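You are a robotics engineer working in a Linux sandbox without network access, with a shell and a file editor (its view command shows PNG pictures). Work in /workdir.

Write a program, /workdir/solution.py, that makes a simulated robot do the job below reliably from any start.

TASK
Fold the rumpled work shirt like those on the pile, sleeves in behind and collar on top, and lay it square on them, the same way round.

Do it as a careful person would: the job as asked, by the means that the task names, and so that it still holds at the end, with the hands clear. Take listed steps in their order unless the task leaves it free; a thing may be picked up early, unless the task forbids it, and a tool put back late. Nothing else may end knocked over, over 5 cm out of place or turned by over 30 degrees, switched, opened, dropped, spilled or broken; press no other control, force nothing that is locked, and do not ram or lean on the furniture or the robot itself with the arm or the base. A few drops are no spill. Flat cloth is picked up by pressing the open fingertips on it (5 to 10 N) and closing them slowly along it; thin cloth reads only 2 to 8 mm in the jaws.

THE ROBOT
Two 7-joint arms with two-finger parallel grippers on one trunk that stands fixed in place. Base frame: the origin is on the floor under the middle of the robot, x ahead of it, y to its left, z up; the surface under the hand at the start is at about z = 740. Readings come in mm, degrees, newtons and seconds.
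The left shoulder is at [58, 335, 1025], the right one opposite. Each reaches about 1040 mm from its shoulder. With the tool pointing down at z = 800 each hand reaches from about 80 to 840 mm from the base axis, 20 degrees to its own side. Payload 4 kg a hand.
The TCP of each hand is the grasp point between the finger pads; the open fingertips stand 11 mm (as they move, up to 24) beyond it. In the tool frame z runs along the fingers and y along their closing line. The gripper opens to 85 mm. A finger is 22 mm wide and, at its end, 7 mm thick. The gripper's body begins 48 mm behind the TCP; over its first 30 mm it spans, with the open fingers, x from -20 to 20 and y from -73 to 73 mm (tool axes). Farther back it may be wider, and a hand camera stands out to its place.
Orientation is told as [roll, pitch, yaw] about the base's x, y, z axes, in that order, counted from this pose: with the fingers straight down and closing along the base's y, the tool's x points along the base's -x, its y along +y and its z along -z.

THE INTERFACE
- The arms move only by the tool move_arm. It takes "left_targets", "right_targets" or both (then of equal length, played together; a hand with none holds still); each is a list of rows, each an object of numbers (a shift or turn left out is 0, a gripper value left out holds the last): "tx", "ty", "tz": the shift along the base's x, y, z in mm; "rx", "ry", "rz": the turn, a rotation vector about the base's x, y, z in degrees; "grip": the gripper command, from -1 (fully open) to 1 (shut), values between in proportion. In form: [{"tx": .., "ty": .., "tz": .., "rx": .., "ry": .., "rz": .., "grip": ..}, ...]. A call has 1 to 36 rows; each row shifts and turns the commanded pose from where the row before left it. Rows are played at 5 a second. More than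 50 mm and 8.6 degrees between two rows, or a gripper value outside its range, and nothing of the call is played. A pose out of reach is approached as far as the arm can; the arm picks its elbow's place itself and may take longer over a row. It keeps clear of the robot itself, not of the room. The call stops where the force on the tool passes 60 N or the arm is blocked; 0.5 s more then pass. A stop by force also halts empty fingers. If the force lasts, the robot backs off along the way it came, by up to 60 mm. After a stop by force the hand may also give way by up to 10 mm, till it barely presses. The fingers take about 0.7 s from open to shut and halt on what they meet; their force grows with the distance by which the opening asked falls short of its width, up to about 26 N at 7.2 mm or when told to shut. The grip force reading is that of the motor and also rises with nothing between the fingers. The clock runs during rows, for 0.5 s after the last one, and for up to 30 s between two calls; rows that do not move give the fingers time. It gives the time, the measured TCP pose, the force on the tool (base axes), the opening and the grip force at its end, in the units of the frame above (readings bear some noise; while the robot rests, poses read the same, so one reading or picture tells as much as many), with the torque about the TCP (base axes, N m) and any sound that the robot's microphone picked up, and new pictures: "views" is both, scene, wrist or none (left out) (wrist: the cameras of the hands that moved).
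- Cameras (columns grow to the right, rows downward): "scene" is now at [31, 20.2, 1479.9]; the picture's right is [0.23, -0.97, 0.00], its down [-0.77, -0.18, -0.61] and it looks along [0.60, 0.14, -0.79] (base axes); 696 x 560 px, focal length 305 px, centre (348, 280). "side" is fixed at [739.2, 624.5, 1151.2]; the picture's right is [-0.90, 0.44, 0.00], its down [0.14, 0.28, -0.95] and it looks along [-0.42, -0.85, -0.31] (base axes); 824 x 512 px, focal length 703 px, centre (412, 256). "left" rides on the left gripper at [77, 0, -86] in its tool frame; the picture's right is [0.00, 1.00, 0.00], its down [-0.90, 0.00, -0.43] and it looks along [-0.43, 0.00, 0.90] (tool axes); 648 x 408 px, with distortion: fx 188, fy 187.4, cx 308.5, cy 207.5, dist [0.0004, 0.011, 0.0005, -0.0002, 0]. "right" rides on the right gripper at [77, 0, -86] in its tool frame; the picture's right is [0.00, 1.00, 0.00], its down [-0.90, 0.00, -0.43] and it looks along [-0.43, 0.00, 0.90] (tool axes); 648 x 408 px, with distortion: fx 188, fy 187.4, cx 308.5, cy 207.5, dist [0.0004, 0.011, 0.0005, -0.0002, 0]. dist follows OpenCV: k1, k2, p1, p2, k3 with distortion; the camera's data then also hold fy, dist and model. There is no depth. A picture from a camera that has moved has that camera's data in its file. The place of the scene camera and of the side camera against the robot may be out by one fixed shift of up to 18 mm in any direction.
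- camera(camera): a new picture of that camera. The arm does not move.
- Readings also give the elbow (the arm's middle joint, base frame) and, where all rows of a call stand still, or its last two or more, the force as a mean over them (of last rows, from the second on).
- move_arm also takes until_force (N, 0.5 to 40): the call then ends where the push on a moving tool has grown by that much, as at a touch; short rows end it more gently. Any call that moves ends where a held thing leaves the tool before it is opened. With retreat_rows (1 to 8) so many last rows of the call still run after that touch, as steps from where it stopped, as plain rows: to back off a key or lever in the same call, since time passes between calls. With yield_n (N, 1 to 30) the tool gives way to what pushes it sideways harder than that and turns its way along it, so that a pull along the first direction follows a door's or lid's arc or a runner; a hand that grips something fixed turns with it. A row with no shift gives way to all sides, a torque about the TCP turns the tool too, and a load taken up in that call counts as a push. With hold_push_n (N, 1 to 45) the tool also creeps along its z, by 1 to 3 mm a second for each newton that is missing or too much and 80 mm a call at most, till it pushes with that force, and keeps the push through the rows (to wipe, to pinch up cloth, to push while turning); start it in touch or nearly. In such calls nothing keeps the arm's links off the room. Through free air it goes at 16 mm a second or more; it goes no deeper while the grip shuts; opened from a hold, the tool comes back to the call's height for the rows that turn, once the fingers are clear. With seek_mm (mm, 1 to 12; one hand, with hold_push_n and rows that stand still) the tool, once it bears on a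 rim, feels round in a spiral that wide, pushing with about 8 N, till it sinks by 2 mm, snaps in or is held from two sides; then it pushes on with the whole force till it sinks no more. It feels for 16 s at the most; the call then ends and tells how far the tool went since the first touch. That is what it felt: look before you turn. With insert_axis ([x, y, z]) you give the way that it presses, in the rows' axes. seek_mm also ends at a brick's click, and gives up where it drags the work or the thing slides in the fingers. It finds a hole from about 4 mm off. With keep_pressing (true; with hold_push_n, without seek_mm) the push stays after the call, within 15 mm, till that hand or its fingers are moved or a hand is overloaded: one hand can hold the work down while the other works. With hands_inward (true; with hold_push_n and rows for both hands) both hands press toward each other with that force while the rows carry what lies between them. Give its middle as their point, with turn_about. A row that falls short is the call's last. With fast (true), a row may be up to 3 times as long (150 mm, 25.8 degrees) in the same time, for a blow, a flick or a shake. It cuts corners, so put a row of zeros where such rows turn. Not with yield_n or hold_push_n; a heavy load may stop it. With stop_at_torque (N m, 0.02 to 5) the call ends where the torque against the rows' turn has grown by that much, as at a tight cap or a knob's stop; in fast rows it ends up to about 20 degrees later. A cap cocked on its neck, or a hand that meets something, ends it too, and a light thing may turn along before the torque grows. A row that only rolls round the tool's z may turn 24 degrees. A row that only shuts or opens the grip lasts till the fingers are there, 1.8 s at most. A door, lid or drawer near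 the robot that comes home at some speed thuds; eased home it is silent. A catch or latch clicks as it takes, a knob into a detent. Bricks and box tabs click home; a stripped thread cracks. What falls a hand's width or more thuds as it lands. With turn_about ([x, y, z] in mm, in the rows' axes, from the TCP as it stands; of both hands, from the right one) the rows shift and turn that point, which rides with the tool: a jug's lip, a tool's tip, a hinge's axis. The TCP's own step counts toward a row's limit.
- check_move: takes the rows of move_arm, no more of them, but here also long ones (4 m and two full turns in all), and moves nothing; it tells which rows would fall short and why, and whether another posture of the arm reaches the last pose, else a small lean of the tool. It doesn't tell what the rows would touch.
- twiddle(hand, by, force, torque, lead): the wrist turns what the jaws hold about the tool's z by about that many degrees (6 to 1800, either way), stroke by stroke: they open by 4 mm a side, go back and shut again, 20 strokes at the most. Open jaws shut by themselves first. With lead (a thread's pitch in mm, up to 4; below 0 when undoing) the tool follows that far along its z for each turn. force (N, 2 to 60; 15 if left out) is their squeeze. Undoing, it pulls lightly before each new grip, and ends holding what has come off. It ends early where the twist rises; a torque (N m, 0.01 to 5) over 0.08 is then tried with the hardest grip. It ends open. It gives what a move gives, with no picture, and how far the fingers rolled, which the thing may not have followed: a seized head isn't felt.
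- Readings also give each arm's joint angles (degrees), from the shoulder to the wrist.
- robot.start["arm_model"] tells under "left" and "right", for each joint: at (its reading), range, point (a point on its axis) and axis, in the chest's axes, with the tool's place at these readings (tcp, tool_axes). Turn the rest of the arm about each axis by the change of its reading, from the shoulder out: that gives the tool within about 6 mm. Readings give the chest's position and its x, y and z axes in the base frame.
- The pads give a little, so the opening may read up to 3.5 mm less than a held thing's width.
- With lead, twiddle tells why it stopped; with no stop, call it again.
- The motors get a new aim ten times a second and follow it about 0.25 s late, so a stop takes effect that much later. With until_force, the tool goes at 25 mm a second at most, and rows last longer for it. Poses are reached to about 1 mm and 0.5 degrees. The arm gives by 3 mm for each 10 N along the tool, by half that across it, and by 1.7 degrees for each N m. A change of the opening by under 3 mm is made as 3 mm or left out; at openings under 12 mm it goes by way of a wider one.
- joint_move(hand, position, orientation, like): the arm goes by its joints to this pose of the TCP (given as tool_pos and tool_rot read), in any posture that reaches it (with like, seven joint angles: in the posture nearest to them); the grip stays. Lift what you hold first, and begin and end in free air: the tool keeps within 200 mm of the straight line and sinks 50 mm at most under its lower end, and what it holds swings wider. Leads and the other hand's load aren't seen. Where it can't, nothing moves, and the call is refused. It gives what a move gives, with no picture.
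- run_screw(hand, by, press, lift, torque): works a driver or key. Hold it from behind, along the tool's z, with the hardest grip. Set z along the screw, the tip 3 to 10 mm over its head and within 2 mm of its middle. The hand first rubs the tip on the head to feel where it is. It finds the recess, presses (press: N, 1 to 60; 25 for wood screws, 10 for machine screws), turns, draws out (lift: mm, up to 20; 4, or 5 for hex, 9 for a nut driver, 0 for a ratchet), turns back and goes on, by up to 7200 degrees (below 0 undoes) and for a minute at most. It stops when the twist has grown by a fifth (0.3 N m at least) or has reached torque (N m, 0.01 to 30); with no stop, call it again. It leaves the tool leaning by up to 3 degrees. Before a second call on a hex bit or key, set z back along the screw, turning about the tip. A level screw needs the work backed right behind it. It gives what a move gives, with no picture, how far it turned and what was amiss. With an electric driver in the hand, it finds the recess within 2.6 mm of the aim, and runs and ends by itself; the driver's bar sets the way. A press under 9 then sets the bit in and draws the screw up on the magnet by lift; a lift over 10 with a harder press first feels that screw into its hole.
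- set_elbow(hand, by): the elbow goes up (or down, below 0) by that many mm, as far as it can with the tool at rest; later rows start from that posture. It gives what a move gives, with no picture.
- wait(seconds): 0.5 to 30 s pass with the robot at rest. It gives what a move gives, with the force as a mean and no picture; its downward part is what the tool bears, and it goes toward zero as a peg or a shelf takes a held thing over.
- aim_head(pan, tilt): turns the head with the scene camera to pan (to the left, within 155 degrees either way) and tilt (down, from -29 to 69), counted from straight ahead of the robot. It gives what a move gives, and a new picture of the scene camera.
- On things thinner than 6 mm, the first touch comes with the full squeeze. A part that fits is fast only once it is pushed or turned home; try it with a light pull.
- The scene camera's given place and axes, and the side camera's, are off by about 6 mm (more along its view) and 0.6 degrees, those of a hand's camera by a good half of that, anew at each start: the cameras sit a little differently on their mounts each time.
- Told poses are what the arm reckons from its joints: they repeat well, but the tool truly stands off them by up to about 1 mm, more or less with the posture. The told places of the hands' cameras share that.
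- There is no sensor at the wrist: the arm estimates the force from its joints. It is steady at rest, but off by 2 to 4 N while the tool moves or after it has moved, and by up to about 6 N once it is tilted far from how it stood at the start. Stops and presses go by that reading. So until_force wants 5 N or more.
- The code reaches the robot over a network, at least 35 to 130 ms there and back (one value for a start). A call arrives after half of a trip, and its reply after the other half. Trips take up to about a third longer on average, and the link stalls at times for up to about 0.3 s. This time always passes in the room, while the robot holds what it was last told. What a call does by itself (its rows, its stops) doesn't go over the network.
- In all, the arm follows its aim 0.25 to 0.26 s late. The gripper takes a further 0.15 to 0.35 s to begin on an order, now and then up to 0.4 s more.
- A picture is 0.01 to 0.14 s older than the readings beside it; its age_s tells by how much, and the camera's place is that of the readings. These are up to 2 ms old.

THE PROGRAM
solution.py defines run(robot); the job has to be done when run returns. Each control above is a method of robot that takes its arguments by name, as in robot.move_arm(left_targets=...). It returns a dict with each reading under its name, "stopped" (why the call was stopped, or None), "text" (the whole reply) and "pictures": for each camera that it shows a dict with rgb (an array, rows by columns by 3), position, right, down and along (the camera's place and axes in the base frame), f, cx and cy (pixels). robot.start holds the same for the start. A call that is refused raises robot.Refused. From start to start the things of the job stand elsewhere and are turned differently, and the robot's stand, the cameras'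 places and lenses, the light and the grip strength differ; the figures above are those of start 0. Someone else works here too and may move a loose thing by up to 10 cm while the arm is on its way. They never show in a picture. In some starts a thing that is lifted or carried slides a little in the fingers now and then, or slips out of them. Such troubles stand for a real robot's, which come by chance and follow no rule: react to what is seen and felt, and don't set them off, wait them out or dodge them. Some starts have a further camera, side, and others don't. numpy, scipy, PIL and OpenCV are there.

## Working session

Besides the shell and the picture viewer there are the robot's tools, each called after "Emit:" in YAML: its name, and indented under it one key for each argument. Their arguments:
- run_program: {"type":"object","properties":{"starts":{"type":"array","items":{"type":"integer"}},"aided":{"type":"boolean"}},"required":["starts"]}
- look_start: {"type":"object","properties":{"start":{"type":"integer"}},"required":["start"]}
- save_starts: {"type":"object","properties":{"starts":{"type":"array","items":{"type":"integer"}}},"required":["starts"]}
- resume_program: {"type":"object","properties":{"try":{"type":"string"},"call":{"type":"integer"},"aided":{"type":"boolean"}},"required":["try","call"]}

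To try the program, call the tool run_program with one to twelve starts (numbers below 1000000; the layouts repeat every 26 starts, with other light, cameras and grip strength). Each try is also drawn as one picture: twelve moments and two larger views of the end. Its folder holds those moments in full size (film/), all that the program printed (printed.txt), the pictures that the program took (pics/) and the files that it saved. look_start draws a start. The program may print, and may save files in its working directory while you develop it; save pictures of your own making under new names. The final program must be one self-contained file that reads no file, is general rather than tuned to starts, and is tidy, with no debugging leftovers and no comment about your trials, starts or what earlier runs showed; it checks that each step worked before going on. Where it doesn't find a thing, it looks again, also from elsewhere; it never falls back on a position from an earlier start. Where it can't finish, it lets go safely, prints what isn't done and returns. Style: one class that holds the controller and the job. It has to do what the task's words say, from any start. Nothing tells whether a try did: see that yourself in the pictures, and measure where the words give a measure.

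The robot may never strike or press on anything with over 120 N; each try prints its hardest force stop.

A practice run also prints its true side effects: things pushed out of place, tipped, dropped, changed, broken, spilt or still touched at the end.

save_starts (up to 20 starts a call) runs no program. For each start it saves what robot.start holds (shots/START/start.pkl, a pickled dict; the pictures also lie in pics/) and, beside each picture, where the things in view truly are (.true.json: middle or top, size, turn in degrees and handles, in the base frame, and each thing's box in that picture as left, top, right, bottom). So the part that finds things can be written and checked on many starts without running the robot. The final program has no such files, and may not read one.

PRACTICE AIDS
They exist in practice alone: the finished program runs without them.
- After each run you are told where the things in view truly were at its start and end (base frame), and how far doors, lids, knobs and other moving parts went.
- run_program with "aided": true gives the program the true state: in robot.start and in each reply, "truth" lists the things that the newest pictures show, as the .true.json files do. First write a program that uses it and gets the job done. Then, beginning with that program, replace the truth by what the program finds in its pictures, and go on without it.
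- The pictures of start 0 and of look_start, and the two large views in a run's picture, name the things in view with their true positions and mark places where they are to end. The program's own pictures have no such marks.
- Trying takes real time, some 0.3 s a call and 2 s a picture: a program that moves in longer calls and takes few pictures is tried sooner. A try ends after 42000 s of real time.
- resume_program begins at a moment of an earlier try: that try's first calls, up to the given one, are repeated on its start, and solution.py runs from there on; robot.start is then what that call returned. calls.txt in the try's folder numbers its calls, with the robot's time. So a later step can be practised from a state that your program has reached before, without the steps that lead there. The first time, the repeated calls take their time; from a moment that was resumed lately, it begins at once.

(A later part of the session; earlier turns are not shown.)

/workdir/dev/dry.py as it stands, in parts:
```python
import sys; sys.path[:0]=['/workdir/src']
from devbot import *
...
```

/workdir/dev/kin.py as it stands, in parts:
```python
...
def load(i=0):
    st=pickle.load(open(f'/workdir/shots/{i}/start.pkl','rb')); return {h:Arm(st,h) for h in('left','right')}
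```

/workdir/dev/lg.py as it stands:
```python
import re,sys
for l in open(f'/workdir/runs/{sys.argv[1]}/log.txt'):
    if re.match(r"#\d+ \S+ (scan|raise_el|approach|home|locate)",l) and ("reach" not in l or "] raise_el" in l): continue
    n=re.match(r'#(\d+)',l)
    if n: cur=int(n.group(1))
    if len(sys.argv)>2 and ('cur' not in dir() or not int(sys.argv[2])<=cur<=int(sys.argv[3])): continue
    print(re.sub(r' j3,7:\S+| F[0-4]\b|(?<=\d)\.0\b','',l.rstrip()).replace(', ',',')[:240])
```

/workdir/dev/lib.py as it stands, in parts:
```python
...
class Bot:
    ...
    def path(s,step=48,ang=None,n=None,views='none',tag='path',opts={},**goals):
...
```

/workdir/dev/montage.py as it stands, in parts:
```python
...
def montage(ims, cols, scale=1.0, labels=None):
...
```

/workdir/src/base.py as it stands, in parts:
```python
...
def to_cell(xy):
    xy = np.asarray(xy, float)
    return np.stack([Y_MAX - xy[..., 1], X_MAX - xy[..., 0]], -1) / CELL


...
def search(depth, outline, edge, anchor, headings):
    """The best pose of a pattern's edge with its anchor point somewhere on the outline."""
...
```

View /workdir/view/z.png

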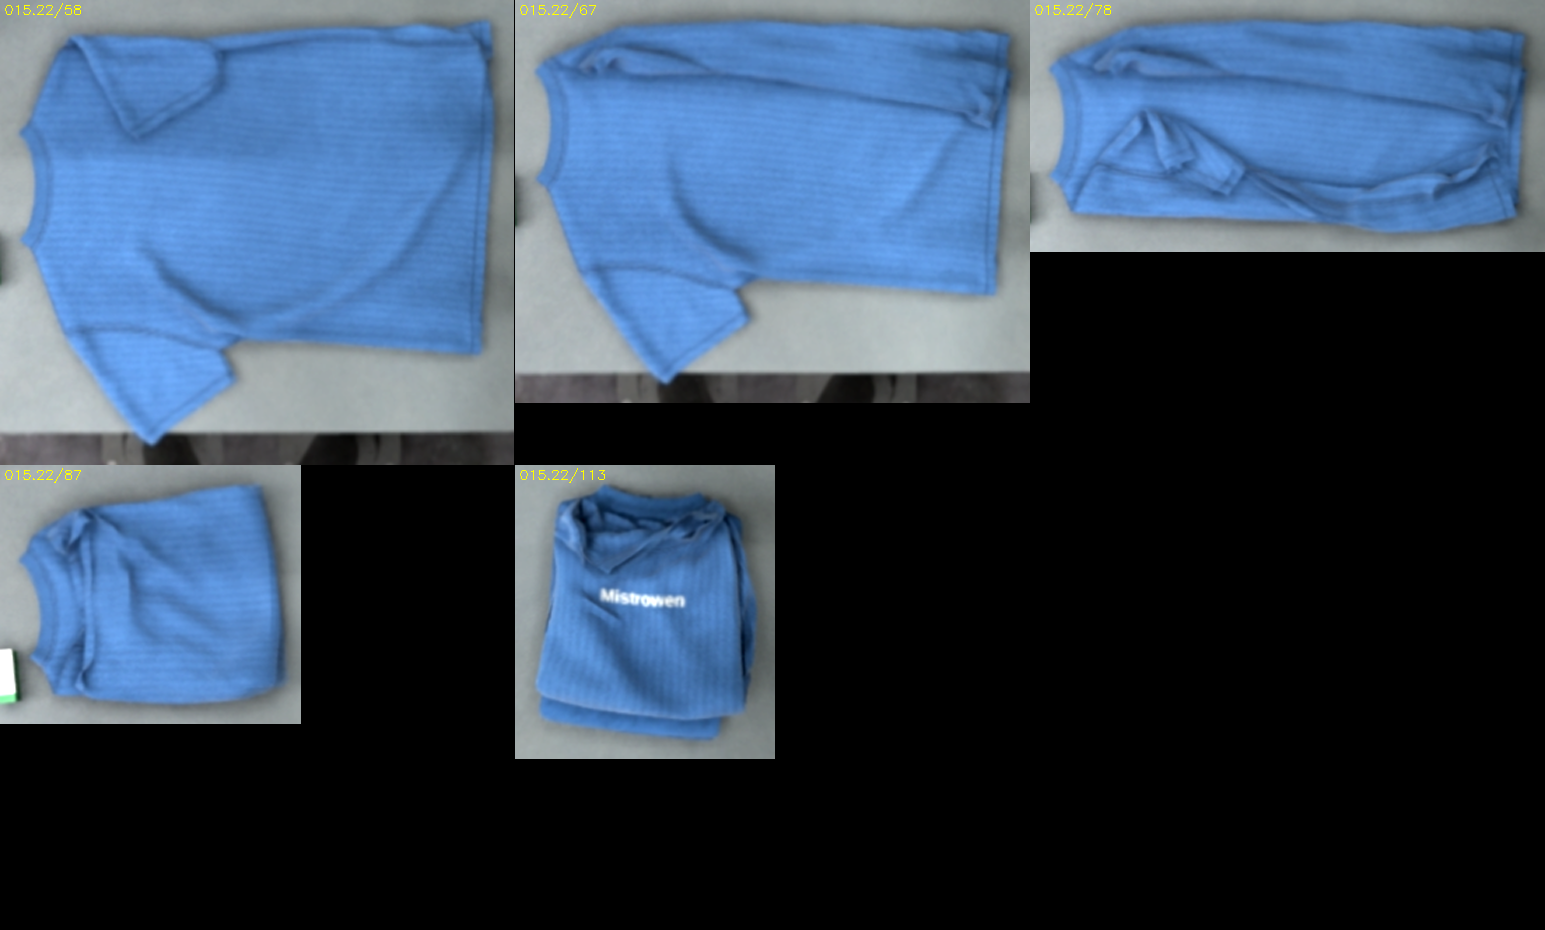

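View /workdir/runs/015_start22/film.png

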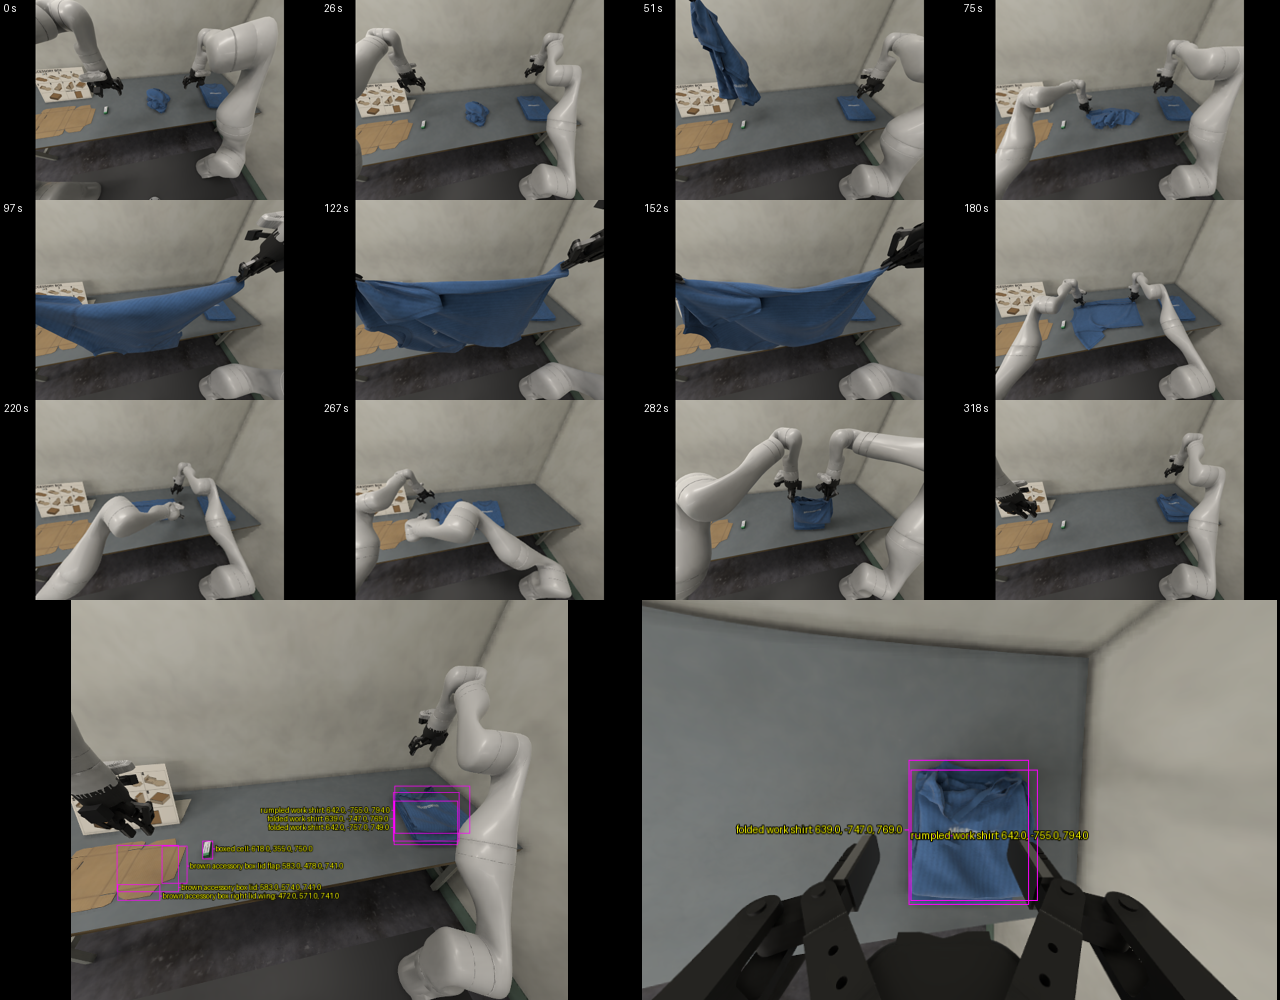

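```bash
cd /workdir && python3 dev/lg.py 015_start22; ls runs/015_start22/pics | grep png | tail -30; ls runs/015_start22/film
```

```text
   >> pile pose=[645.8,-753.7,-8] true=[[649,-758,769,-8],[652,-768,749,-11]]
   >> ws edge=366 middle=-38 axis=660 room=932
#7 [26.3|66] run<<module>(0) L[657,290,1075] w85.1 t3 R[730,-643,1075] w85.1 t20
     T [[670,-113,795],[579,-117,741],[647,-106,741],[641,-247,741]] neck [654,-161,744] 0.13 873
   >> flat? pose=[597,-215,71] collar=15 length=651 skew=-11.5 hem=-11.6 widths=[236.5,126.5,0] up=0 creases=0.035
   >> side sign=1 pose=[146.3,23.3,6.5] cost=42.9 expected=0 up=0
   >> side sign=-1 pose=[985.8,-536.1,105.9] cost=43.1 expected=0 up=0
#10 [32.4|89] trail<spread(3) L[517,172,1074] w85.1 t0 R[440,-557,1076] w85.1 t0
#15 [47.2|573] pinch<trail(8) L[583,-72,776] w4.8 t12 R[440,-556,1076] w85.1 t0
#16 [50.7|748] trail<spread(13) L[606,242,1530] w4.4 t61 R[440,-556,1076] w85.1 t0
#17 [55.5|883] trail<spread(17) L[606,-318,810] w2.9 t24 R[440,-556,1076] w85.1 t0
#18 [58.7|919] release<trail(5) L[606,-328,898] w70.4 t29 R[440,-556,1076] w85.1 t0
     T [[538,-144,752],[522,-177,744],[640,102,772],[682,159,747]] neck [532,54,756] 0.25 832
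#21 [65.8|930] lay_by_diagonal<spread(2) L[732,172,1076] w85.1 t18 R[568,-465,1029] w85.1 t0
#26 [74.8|994] pinch<lay_by_diagonal(6) L[696,147,771] w2.9 t0 R[568,-465,1030] w85.1 t0
#27 [79.1|1100] lay_by_diagonal<spread(14) L[587,-208,1599] w2.9 t89 R[568,-465,1030] w85.1 t0
#28 [82.6|1181] lay_by_diagonal<spread(11) L[585,172,1161] w2.9 t5 R[568,-465,1030] w85.1 t0
#29 [82.6|1185] lay_by_diagonal<spread(0) L[585,172,1161] w2.9 t5 R[568,-465,1030] w85.1 t0
#32 [93.8|1395] pinch<lay_by_diagonal(6) L[585,172,1161] w2.9 t5 R[587,-324,770] w4 t0
#33 [96.6|1435] lay<lay_by_diagonal(11) L[308,322,1310] w2.9 t23 R[307,-398,1309] w4 t22
#34 [101.2|1507] lay<lay_by_diagonal(19) L[850,322,747] w2.9 t13 R[850,-399,748] w4 t13
#35 [103.5|1541] release<lay(5) L[888,337,837] w23.5 t21 R[888,-414,838] w24 t22
     T [[590,-156,744],[865,-398,742],[369,-189,750],[847,331,748]] neck [507,161,742] 0.68 771
   >> flat? pose=[620,-313,87.8] collar=5 length=574.4 skew=29.7 hem=-19.4 widths=[214.5,464.5,422.3] up=0 creases=0.031
   >> side sign=1 pose=[650.2,-364.2,103.4] cost=22.3 expected=1 up=0
   >> side sign=-1 pose=[999.4,-220.6,145] cost=3.2 expected=1 up=0
#41 [119|1600] pinch<lay_by_side(6) L[394,-77,769] w2.9 t0 R[870,-401,772] w3.3 t19
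#42 [122.3|1655] lay<lay_by_side(13) L[284,197,1374] w2.9 t31 R[286,-351,1374] w2.9 t35
#43 [127.2|1744] lay<lay_by_side(21) L[891,198,749] w2.9 t23 R[889,-350,749] w2.9 t19
#44 [129.4|1786] release<lay(5) L[928,212,835] w24 t30 R[926,-365,836] w24 t28
     T [[503,-348,742],[876,-361,744],[828,192,755],[347,126,726]] neck [690,278,742] 0.86 770
   >> flat? pose=[692,-347,90.7] collar=1.8 length=624.8 skew=4.4 hem=-3.6 widths=[444.1,430.1,440.1] up=1 creases=0.065
   >> side sign=1 pose=[600.4,273.7,291.7] cost=15.6 expected=0 up=0
   >> side sign=-1 pose=[739.7,-361.6,95.1] cost=8.1 expected=0 up=1
#53 [148.6|1885] pinch<lay_by_side(6) L[461,189,770] w3.3 t0 R[489,-329,770] w2.9 t0
#54 [151.6|1958] lay<lay_by_side(11) L[285,198,1373] w3.3 t31 R[284,-350,1373] w2.9 t34
#55 [156.4|2063] lay<lay_by_side(21) L[891,197,749] w3.3 t23 R[888,-350,748] w2.9 t20
#56 [158.7|2107] release<lay(5) L[928,211,835] w24 t30 R[925,-366,836] w24 t28
     T [[919,-370,744],[516,-356,742],[372,145,747],[808,162,751]] neck [723,290,742] 0.88 768
   >> flat? pose=[718,-355,89.7] collar=1.6 length=642.9 skew=0.679 hem=-1.4 widths=[466.1,450,436.1] up=0 creases=0.022
#63 [177.6|2279] pinch<fold_side(6) L[923,216,761] w4.8 t37 R[941,-354,760] w3.5 t30
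#64 [180.2|2341] fold_over<fold_side(9) L[844,208,755] w4.8 t14 R[796,-344,755] w2.9 t4
#65 [182.6|2401] release<fold_side(5) L[811,209,843] w23.5 t10 R[746,-344,844] w23.5 t0
     T [[733,-348,753],[516,-356,742],[375,146,747],[815,166,745]] neck [727,290,742] 0.74 787
   >> sides edges=[[-234.3,139.8],[-224.9,145.2],[-217.7,150.4],[-350.5,147.5],[-251.1,130.9]] neck=[0.6,640]
#74 [203.9|2553] pinch<fold_side(6) L[416,159,756] w2.9 t0 R[495,-339,755] w3.5 t0
#75 [207.1|2614] fold_over<fold_side(13) L[704,150,755] w2.9 t0 R[637,-331,754] w3.5 t0
#76 [209.4|2657] release<fold_side(5) L[736,150,845] w24 t0 R[687,-332,845] w23.5 t0
     T [[730,-351,754],[654,-341,748],[682,148,781],[811,164,745]] neck [725,290,742] 0.53 786
   >> sides edges=[[-138.2,137.8],[-148.9,143.2],[-135.7,146.4],[-130.5,145.5],[-127.2,130.9]] neck=[0.2,640.2]
#82 [223.9|2760] pinch<roll_over(6) L[608,-347,768] w2.9 t40 R[829,-355,763] w3.3 t10
#83 [227.3|2872] roll_over<fold_hem(14) L[611,184,760] w2.9 t17 R[832,178,760] w3.3 t39
#84 [230.1|2964] release<roll_over(5) L[609,241,848] w23.5 t15 R[833,237,850] w24 t48
     T [[738,237,748],[654,214,751],[687,207,753],[801,209,745]] neck [713,311,742] 0.29 796
   >> package edges=[[-124.5,149.5],[-138.7,165.3],[-143.1,144.9],[-139.4,138.6]] ends=[[329.5,657.5],[327.7,679.7],[328,670],[338.3,690.3],[346.5,654.5]]
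   >> pile pose=[645.7,-753.7,-7.9] true=[[649,-758,769,-8],[652,-768,749,-11]]
#95 [253.6|3014] slide_pile<fetch_pile(28) L[517,172,1074] w85.1 t0 R[645,-428,889] w64.5 t0
   >> pile pose=[650.3,-232.3,-6] true=[[653,-235,769,-6],[656,-246,749,-8]]
   >> stack pose=[778.4,-347.6,95.8] sides=[-137.8,133.9] top=[652.4,652.2]
#104 [270.1|3066] pinch_layers<stack_a(4) L[836,281,743] w82.5 t15 R[619,262,746] w82.5 t40
   >> down left=[835.4,281.2,742.2] right=[619.3,261.5,746.8]
#105 [274|3180] pinch_layers<stack_a(6) L[849,248,753] w8.8 t30 F5 R[637,231,757] w9.2 t48
   >> shut left=[847.4,249.4,749.5] right=[636.7,232.3,754.8]
#106 [277.8|3348] lay_on_pile<stack_a(15) L[868,45,1067] w7.7 t39 R[658,24,1071] w8.4 t29
#107 [281.6|3527] lay_on_pile<stack_a(16) L[484,-81,1091] w7.3 t2 R[460,-292,1089] w8.4 t0
#108 [285.1|3662] lay_on_pile<stack_a(14) L[758,-111,802] w7.3 t20 R[737,-321,803] w8.4 t0 F6
#109 [288.4|3773] release<stack_a(7) L[869,-121,889] w36.3 t42 R[847,-334,891] w36.3 t17
   >> pile pose=[650.6,-238,-5.4] true=[[653,-235,769,-6],[656,-246,749,-8]]
     T [[770,-229,800],[742,-317,786],[722,-284,786],[725,-172,800]] neck [748,-256,821] 0.24 844
   >> placed edges=[[-127.9,129.9],[-129.5,165.1],[-133.4,131.4]] ends=[[-168.9,147],[-171.3,171.3],[-173.7,162.7],[-173.9,172],[-171.7,150.4]]
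   >> pile pose=[651.3,-236.7,-5.7] true=[[653,-235,769,-6],[656,-246,749,-8]]
#120 [314.9|3939] slide_pile<return_pile(28) L[451,367,1075] w36.3 t0 R[649,-563,891] w64 t15
   >> pile pose=[638,-745.9,-6.3] true=[[639,-747,769,-7],[642,-757,749,-9]]
102_scene.png
104_left.png
104_right.png
105_left.png
105_right.png
107_right.png
108_right.png
118_right.png
119_right.png
126_left.png
126_right.png
126_scene.png
127_left.png
127_right.png
127_scene.png
128_left.png
128_right.png
128_scene.png
129_left.png
129_right.png
129_scene.png
130_left.png
130_right.png
130_scene.png
133_right.png
134_right.png
136_right.png
137_right.png
144_right.png
145_right.png
00_0s.png
01_26s.png
02_51s.png
03_75s.png
04_97s.png
05_122s.png
06_152s.png
07_180s.png
08_220s.png
09_267s.png
10_282s.png
11_318s.png
```

```bash
cd /workdir && cat dev/pics.py; cat dev/montage.py; python3 - <<'E'
import cv2,sys
sys.path.insert(0,'dev')
from montage import montage
P='runs/015_start22/pics/'
ims=[]
for n in ['126_left','127_left','128_left','129_left','130_left','126_right','127_right','128_right','129_right','130_right']:
    im=cv2.imread(P+n+'.png')[60:408,130:500]; cv2.putText(im,n,(4,14),0,.5,(0,255,255),1); ims.append(im)
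cv2.imwrite('view/a.png',montage(ims,5))
ims=[]
for n in ['126_scene','127_scene','128_scene','129_scene','130_scene']:
    im=cv2.imread(P+n+'.png')[130:400,130:500]; im=cv2.resize(im,None,fx=1.6,fy=1.6,interpolation=cv2.INTER_CUBIC); cv2.putText(im,n,(4,14),0,.5,(0,255,255),1); ims.append(im)
for n in ['133_right','134_right']:
    im=cv2.imread(P+n+'.png')[30:300,130:500]; im=cv2.resize(im,None,fx=1.6,fy=1.6,interpolation=cv2.INTER_CUBIC); cv2.putText(im,n,(4,14),0,.5,(0,255,255),1); ims.append(im)
cv2.imwrite('view/b.png',montage(ims,3))
E
```

```text
# usage: pics.py out cols scale cam crop(x0,y0,x1,y1|-) run...   : all pictures of a camera (after start) in the runs
import sys,glob,cv2; sys.path.insert(0,'/workdir/dev')
from montage import montage
out,cols,scale,cam,crop=sys.argv[1:6]
ims=[];lab=[]
for r in sys.argv[6:]:
    for f in sorted(glob.glob(f'/workdir/runs/{r}/pics/*_{cam}.png') if '/' not in r else glob.glob('/workdir/runs/'+r.replace('/','/pics/')+'*.png')):
        if '/000_' in f: continue
        im=cv2.imread(f)
        if crop!='-': x0,y0,x1,y1=map(int,crop.split(',')); im=im[y0:y1,x0:x1]
        ims.append(im); lab.append(f.split('/')[3].replace('_start','/')+' '+f.split('/')[-1][:-4])
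cv2.imwrite('/workdir/view/'+out+'.png',montage(ims,int(cols),float(scale),lab))
import sys, cv2, numpy as np
def montage(ims, cols, scale=1.0, labels=None):
    ims=[cv2.resize(i,None,fx=scale,fy=scale,interpolation=cv2.INTER_AREA if scale<1 else cv2.INTER_CUBIC) if scale!=1 else i.copy() for i in ims]
    ims=[i if i.ndim==3 else cv2.cvtColor(i,cv2.COLOR_GRAY2BGR) for i in ims]
    h=max(i.shape[0] for i in ims); w=max(i.shape[1] for i in ims)
    rows=(len(ims)+cols-1)//cols
    out=np.zeros((rows*h,cols*w,3),np.uint8)
    for k,i in enumerate(ims):
        y,x=k//cols*h,k%cols*w
        out[y:y+i.shape[0],x:x+i.shape[1]]=i
        if labels: cv2.putText(out,str(labels[k]),(x+4,y+16),0,0.5,(0,255,255),1,cv2.LINE_AA)
    return out
if __name__=='__main__':
    out,cols,scale=sys.argv[1],int(sys.argv[2]),float(sys.argv[3])
    fs=sys.argv[4:]
    cv2.imwrite(out,montage([cv2.imread(f) for f in fs],cols,scale,['/'.join(f.split('/')[-3::2]) for f in fs]))
```

View /workdir/view/a.png

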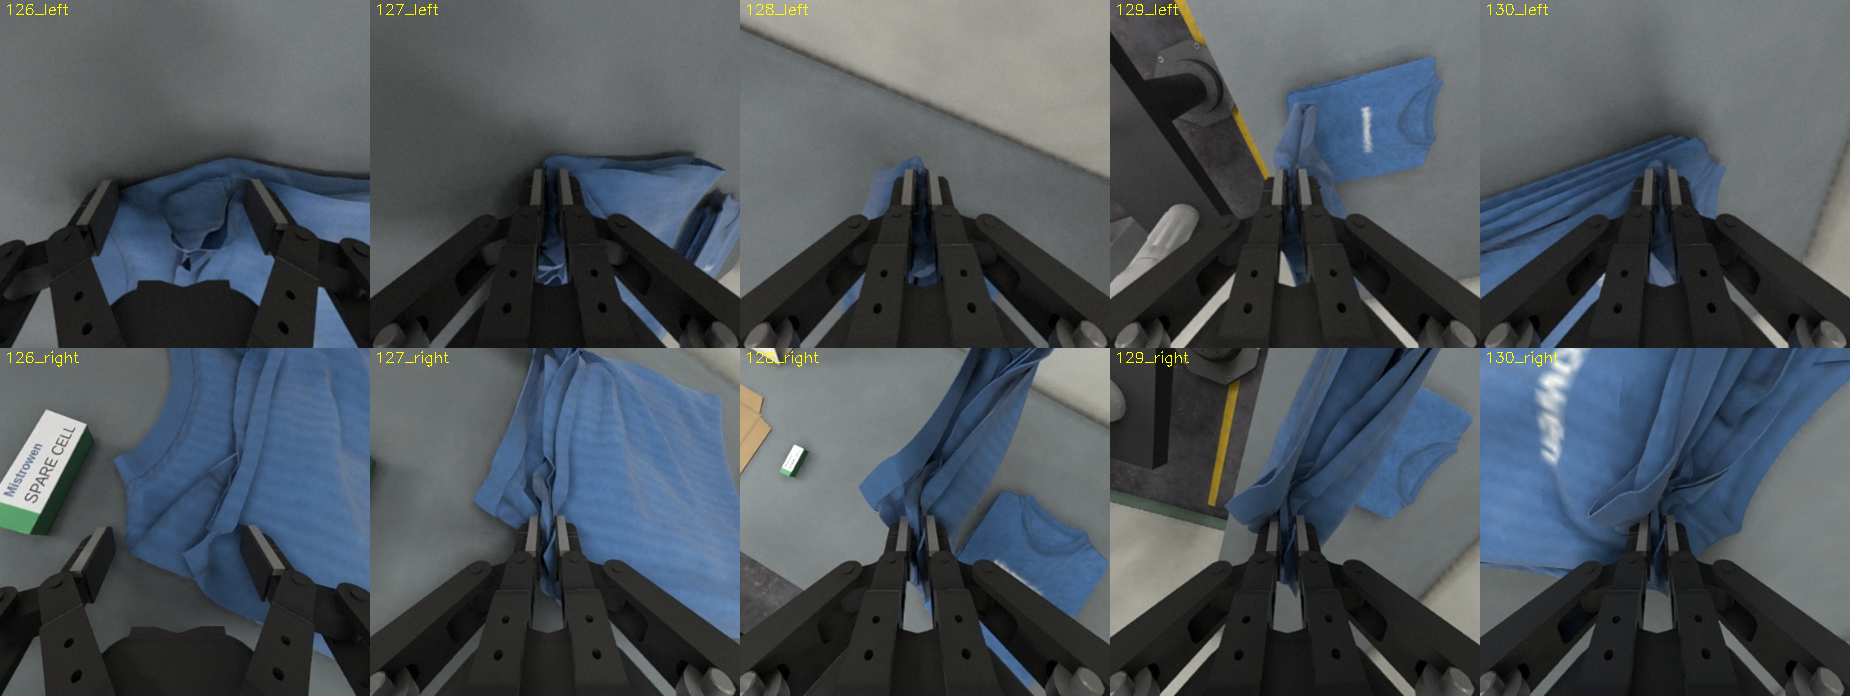

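View /workdir/view/b.png

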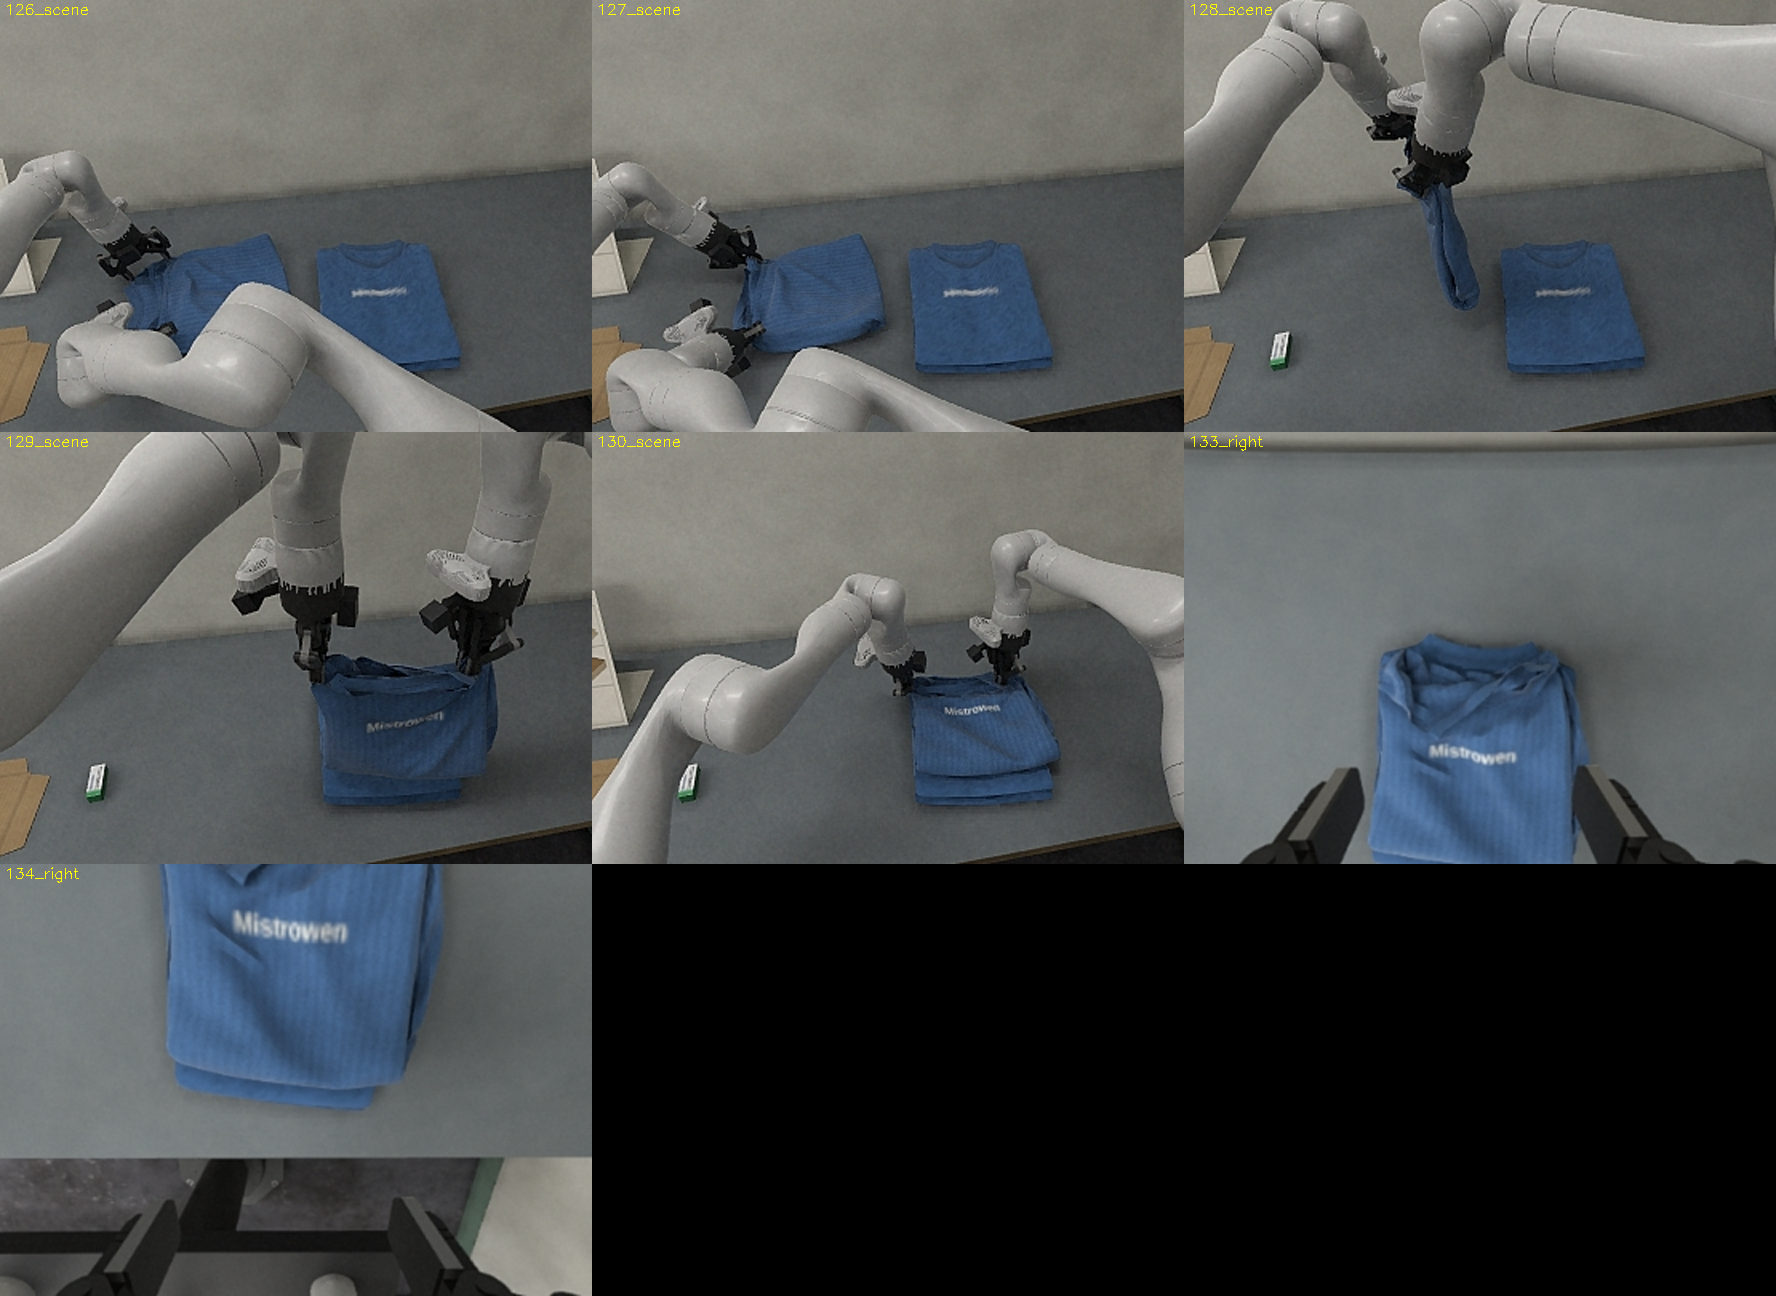

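```bash
cd /workdir && nproc; which gcc g++ cc clang; python3 -c "import numba" ; for r in 015_start1 015_start6 015_start8 015_start11 015_start21; do echo == $r; python3 dev/lg.py $r | cut -c1-170 | head -24; done; ls runs/015_start11 runs/013_start6
```

```text
2
== 015_start1
   >> pile pose=[681.1,-659.8,10.7] true=[[680,-651,769,11],[685,-651,749,8]]
   >> ws edge=322 middle=20 axis=647 room=890.2
#7 [26.5|68] run<<module>(0) L[655,290,1076] w85.1 t3 R[472,-640,1076] w85.1 t0
     T [[551,31,795],[464,8,741],[527,34,741],[551,-106,741]] neck [545,-19,744] 0.13 873
   >> flat? pose=[507,-94,57.2] collar=15 length=649.2 skew=10.5 hem=13.4 widths=[230.6,114.3,0] up=0 creases=0.03
   >> side sign=1 pose=[10.6,48.6,18.4] cost=44 expected=0 up=0
   >> side sign=-1 pose=[962.6,-300.4,120.7] cost=41.6 expected=0 up=0
#10 [33.9|90] trail<spread(4) L[707,230,1074] w85.1 t13 R[440,-498,1075] w85.1 t0
#13 [42|370] pinch<trail(8) L[494,87,776] w6.1 t11 R[440,-498,1075] w85.1 t0
#14 [45.4|526] trail<spread(12) L[563,300,1530] w6.1 t57 R[440,-498,1075] w85.1 t0
#15 [50.2|744] trail<spread(17) L[562,-261,811] w6.1 t13 R[440,-498,1075] w85.1 t0
#16 [53.4|810] release<trail(5) L[563,-271,901] w70.1 t17 R[440,-498,1075] w85.1 t0
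     T [[591,-101,741],[504,-187,791],[498,78,745],[615,73,791]] neck [567,36,741] 0.23 826
#19 [61.1|828] lay_by_diagonal<spread(3) L[708,230,1075] w84.8 t13 R[523,-409,1029] w85.1 t0
#22 [67.9|901] pinch<lay_by_diagonal(6) L[586,125,770] w2.9 t0 R[523,-409,1029] w85.1 t0
#23 [71.4|950] lay_by_diagonal<spread(13) L[541,-151,1602] w2.9 t81 R[523,-409,1029] w85.1 t0
#24 [74.6|1025] lay_by_diagonal<spread(12) L[543,231,1159] w2.9 t2 R[523,-409,1029] w85.1 t0
#25 [74.6|1030] lay_by_diagonal<spread(0) L[543,231,1159] w2.9 t2 R[523,-409,1029] w85.1 t0
#28 [81.2|1190] pinch<lay_by_diagonal(6) L[543,230,1159] w2.9 t2 R[555,-187,770] w2.4 t0
#29 [84|1263] lay<lay_by_diagonal(11) L[308,380,1311] w2.9 t22 R[308,-340,1310] w2.4 t22
#30 [88.5|1361] lay<lay_by_diagonal(19) L[850,380,750] w2.9 t14 R[850,-339,750] w2.4 t13
#31 [92.4|1413] release<lay(5) L[887,395,834] w24 t22 R[887,-355,838] w24.3 t22
     T [[852,-348,745],[476,-77,753],[670,416,754],[507,83,741]] neck [776,356,742] 0.6 772
   >> flat? pose=[666,-213,68.2] collar=9 length=657.1 skew=2.1 hem=-13.9 widths=[384.4,385.5,324.6] up=0 creases=0.029
== 015_start6
   >> pile pose=[574.2,-760.7,19.3] true=[[574,-761,769,19],[578,-770,749,17]]
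   >> ws edge=274 middle=-140 axis=599 room=816.2
#7 [26.1|63] run<<module>(0) L[656,290,1076] w85.2 t3 R[427,-639,1074] w85.2 t0
     T [[517,-143,795],[443,-194,741],[494,-149,741],[563,-272,741]] neck [529,-192,744] 0.13 873
   >> flat? pose=[513,-271,100.8] collar=15 length=653 skew=-11.4 hem=-10.2 widths=[232.6,107.9,0] up=0 creases=0.025
   >> side sign=1 pose=[-0.5,-296.3,37.6] cost=44.5 expected=0 up=0
   >> side sign=-1 pose=[1013.8,-335.4,137.9] cost=42.7 expected=0 up=0
#10 [32.7|86] trail<spread(4) L[680,68,1077] w85.2 t11 R[439,-661,1075] w85.2 t0
#15 [44.3|438] pinch<trail(8) L[457,-106,777] w6.5 t12 R[440,-660,1075] w85.2 t0
#16 [48|619] trail<spread(12) L[514,140,1530] w6 t58 R[440,-660,1075] w85.2 t0
#17 [52.1|815] trail<spread(17) L[513,-420,809] w5.3 t30 R[440,-660,1075] w85.2 t0
#18 [54.6|880] release<trail(5) L[514,-431,899] w70.3 t35 R[440,-660,1075] w85.2 t0
     T [[616,-199,742],[485,-330,771],[462,-110,741],[421,-96,745]] neck [582,-110,752] 0.21 828
#21 [62|902] lay_by_diagonal<spread(3) L[681,70,1076] w85.2 t11 R[476,-569,1030] w85.2 t0
#24 [68.3|958] pinch<lay_by_diagonal(6) L[525,-35,771] w3.6 t0 R[476,-568,1030] w85.2 t0
#25 [72.4|1078] lay_by_diagonal<spread(13) L[495,-310,1600] w3.6 t92 R[476,-568,1030] w85.2 t0
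#26 [75.9|1179] lay_by_diagonal<spread(11) L[493,70,1160] w3.1 t3 R[476,-568,1030] w85.2 t0
#27 [75.9|1182] lay_by_diagonal<spread(0) L[493,70,1160] w3.1 t3 R[476,-568,1030] w85.2 t0
#30 [84.2|1365] pinch<lay_by_diagonal(6) L[494,69,1160] w3.1 t3 R[544,-328,771] w2.9 t0
#31 [87|1404] lay<lay_by_diagonal(11) L[261,220,1310] w3.1 t23 R[262,-500,1310] w2.9 t22
#32 [91.4|1475] lay<lay_by_diagonal(19) L[804,220,752] w3.1 t7 F6 R[805,-499,749] w2.9 t9
#33 [95.2|1525] release<lay(5) L[842,235,837] w24 t15 R[842,-515,838] w23.5 t17
     T [[815,-503,742],[435,-258,742],[615,231,749],[475,-118,741]] neck [695,180,742] 0.56 774
   >> flat? pose=[618,-379,68.3] collar=9.2 length=648.7 skew=6.8 hem=-12.8 widths=[395.9,359.1,307.9] up=0 creases=0.019
== 015_start8
   >> pile pose=[534.4,-707.3,19.3] true=[[534,-708,769,20],[538,-718,749,17]]
   >> ws edge=218 middle=18 axis=555 room=920.8
#7 [24.3|62] run<<module>(0) L[657,290,1075] w85.1 t2 R[368,-641,1075] w85.1 t0
     T [[494,-43,795],[404,-45,741],[471,-35,741],[463,-176,741]] neck [477,-90,744] 0.13 873
   >> flat? pose=[423,-142,67.4] collar=15 length=649.5 skew=-11.5 hem=-9.4 widths=[235.1,79.8,0] up=0 creases=0.033
   >> side sign=1 pose=[-33,92.1,367] cost=44.4 expected=0 up=0
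   >> side sign=-1 pose=[802.1,-474.2,104.3] cost=43 expected=0 up=0
#11 [32.2|87] trail<spread(4) L[648,227,1076] w85.1 t1 R[439,-503,1076] w85.1 t0
#13 [36.4|96] approach<pinch(4) L[513,-145,934] w56.3 t10 R[440,-502,1075] w85.1 t0  left hand out of reach,approached as far as the arm can: row 4 (row 4: joint 4 at its
SETBACK the left hand fell short
== 015_start11
   >> pile pose=[460.7,-483.1,9.7] true=[[457,-483,769,10],[462,-482,749,7]]
   >> ws edge=222 middle=66 axis=555 room=761.5
#7 [27.2|65] run<<module>(0) L[655,290,1076] w85.3 t3 R[373,-482,1075] w85.3 t0
     T [[478,82,795],[392,54,741],[454,83,741],[486,-55,741]] neck [475,32,744] 0.13 873
   >> flat? pose=[441,-39,84.3] collar=15 length=652.7 skew=-11.9 hem=-9.3 widths=[231.2,114.6,0] up=0 creases=0.023
   >> side sign=1 pose=[-64.7,62.2,23.2] cost=44.1 expected=0 up=0
   >> side sign=-1 pose=[901.4,-237.8,121.9] cost=42.3 expected=0 up=0
#11 [36.2|95] trail<spread(4) L[652,276,1075] w85.3 t2 R[440,-455,1076] w85.3 t0
#14 [44.3|314] pinch<trail(8) L[512,-35,778] w7.5 t11 R[440,-454,1075] w85.3 t0
#15 [47.8|493] trail<spread(13) L[462,346,1530] w7.5 t53 R[440,-454,1075] w85.3 t0
#16 [52.6|744] trail<spread(17) L[462,-213,810] w7.2 t0 R[440,-454,1075] w85.3 t0
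#17 [56.2|818] release<trail(5) L[462,-224,900] w70.5 t0 R[440,-454,1075] w85.3 t0
     T [[443,243,770],[499,429,742],[490,290,741],[437,-236,741]] neck [408,52,742] 0.31 799
#21 [66.4|840] lay_by_diagonal<spread(3) L[651,276,1075] w85.3 t2 R[422,-365,1031] w85.3 t0
#24 [73.4|895] pinch<lay_by_diagonal(6) L[497,423,771] w0 t0 R[422,-364,1031] w85.3 t0 stopped in row 6 (left hand): the held thing left the tool; the commanded pose is n
SETBACK the arms were stopped (stopped in row 6 (left hand): the held thing left the tool; the commanded pose is now the measured one)
== 015_start21
   >> pile pose=[624.1,-586.4,14.6] true=[[626,-584,769,15],[630,-588,749,12]]
   >> ws edge=270 middle=-29.8 axis=595 room=759.7
#7 [26.6|71] run<<module>(0) L[657,290,1076] w85.3 t3 R[421,-581,1076] w85.3 t0
     T [[520,-120,795],[429,-126,741],[496,-113,741],[494,-254,741]] neck [504,-168,744] 0.13 873
   >> flat? pose=[451,-227,47.3] collar=15 length=648.8 skew=10.6 hem=13.2 widths=[225.3,113.3,0] up=0 creases=0.034
   >> side sign=1 pose=[-2.3,6.7,7.4] cost=44 expected=0 up=0
   >> side sign=-1 pose=[859.7,-521.6,109.4] cost=42.7 expected=0 up=0
#10 [34.8|95] trail<spread(4) L[679,179,1075] w85.3 t7 R[441,-575,1074] w85.3 t0
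#15 [46.1|307] pinch<trail(8) L[526,-246,779] w7.1 t17 R[442,-575,1074] w85.3 t0
#16 [49.7|489] trail<spread(14) L[510,250,1530] w7.1 t55 R[442,-575,1074] w85.3 t0
#17 [54|690] trail<spread(17) L[509,-310,810] w6.9 t14 R[442,-575,1074] w85.3 t0
#18 [56.5|770] release<trail(5) L[509,-319,899] w69.6 t18 R[442,-575,1074] w85.3 t0
     T [[438,138,747],[536,342,749],[515,165,741],[478,-317,748]] neck [450,-41,742] 0.28 806
#23 [66.8|797] lay_by_diagonal<spread(3) L[680,181,1075] w84.8 t7 R[471,-459,1031] w85.3 t0
#27 [78.8|933] pinch<lay_by_diagonal(6) L[541,339,771] w11.6 t0 R[471,-459,1031] w85.3 t0 stopped in row 6 (left hand): the held thing left the tool; the commanded pose i
SETBACK the arms were stopped (stopped in row 6 (left hand): the held thing left the tool; the commanded pose is now the measured one)
runs/013_start6:
calls.txt
film
film.png
log.txt
map009.png
map019.png
map034.png
map044.png
map055.png
map065.png
map074.png
map094.png
pics
printed.txt
solution.py
state009.pkl
state019.pkl
state034.pkl
state044.pkl
state055.pkl
state065.pkl
state074.pkl
state094.pkl
texts.txt
view009.npz
view019.npz
view034.npz
view044.npz
view055.npz
view065.npz
view074.npz
view094.npz

runs/015_start11:
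calls.txt
film
film.png
log.txt
map010.png
map020.png
pics
printed.txt
solution.py
state010.pkl
state020.pkl
texts.txt
view010.npz
view020.npzwhich: no gcc in (/usr/local/sbin:/usr/local/bin:/usr/sbin:/usr/bin:/sbin:/bin)
which: no g++ in (/usr/local/sbin:/usr/local/bin:/usr/sbin:/usr/bin:/sbin:/bin)
which: no cc in (/usr/local/sbin:/usr/local/bin:/usr/sbin:/usr/bin:/sbin:/bin)
which: no clang in (/usr/local/sbin:/usr/local/bin:/usr/sbin:/usr/bin:/sbin:/bin)
Traceback (most recent call last):
  File "<string>", line 1, in <module>
    import numba
ModuleNotFoundError: No module named 'numba'
```

```bash
cd /workdir && cat > dev/heaps.py <<'E'
import sys,glob,re,cv2,numpy as np
sys.path.insert(0,'/workdir/src'); sys.path.insert(0,'/workdir/dev')
from base import *
from montage import montage
ims=[]
for r in sys.argv[1:]:
    f=sorted(glob.glob(f'/workdir/runs/{r}/view*.npz'))[0]; d=np.load(f); o=d['o']; c=to_cell(o.mean(0)).astype(int)
    S=2.5; a=c-100; im=np.clip((d['c'][a[1]:a[1]+200,a[0]:a[0]+200,::-1].astype(float)-20)*1.6,0,255).astype(np.uint8); im=cv2.resize(im,None,fx=S,fy=S,interpolation=cv2.INTER_CUBIC)
    px=lambda xy:tuple(((to_cell(np.array(xy[:2],float))-a)*S).astype(int).tolist())
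    L=open(f'/workdir/runs/{r}/log.txt').read()
    m=re.search(r'T (\[\[.*?\]\]) neck (\[.*?\])',L); T=eval(m.group(1))+[eval(m.group(2))]
    for n,t in zip(['H0','H1','U2','U3','N'],T): cv2.circle(im,px(t),4,(0,0,255),-1); cv2.putText(im,f'{n} {t[2]-740}',px(t),0,.45,(0,255,255),1)
    m=re.search(r'pinch<trail\(\d+\) L(\[.*?\]) w(\S+).*R(\[.*?\]) w(\S+)',L)
    if m:
        p=eval(m.group(1)) if float(m.group(2))<30 else eval(m.group(3)); cv2.circle(im,px(p),7,(0,255,0),2)
    cv2.putText(im,r,(4,14),0,.5,(0,255,255),1); ims.append(im)
cv2.imwrite('/workdir/view/z.png',montage(ims,4))
E
ls -d runs/01[2-5]*; python3 dev/heaps.py 015_start1 015_start6 015_start22 015_start8 015_start11 015_start21 013_start6 013_start21
```

```text
runs/012_start11
runs/012_start18
runs/012_start22
runs/012_start5
runs/013_start0
runs/013_start18
runs/013_start21
runs/013_start22
runs/013_start6
runs/013_start7
runs/014_start1
runs/014_start20
runs/014_start22
runs/014_start3
runs/014_start6
runs/014_start8
runs/015_start1
runs/015_start11
runs/015_start21
runs/015_start22
runs/015_start6
runs/015_start8
```

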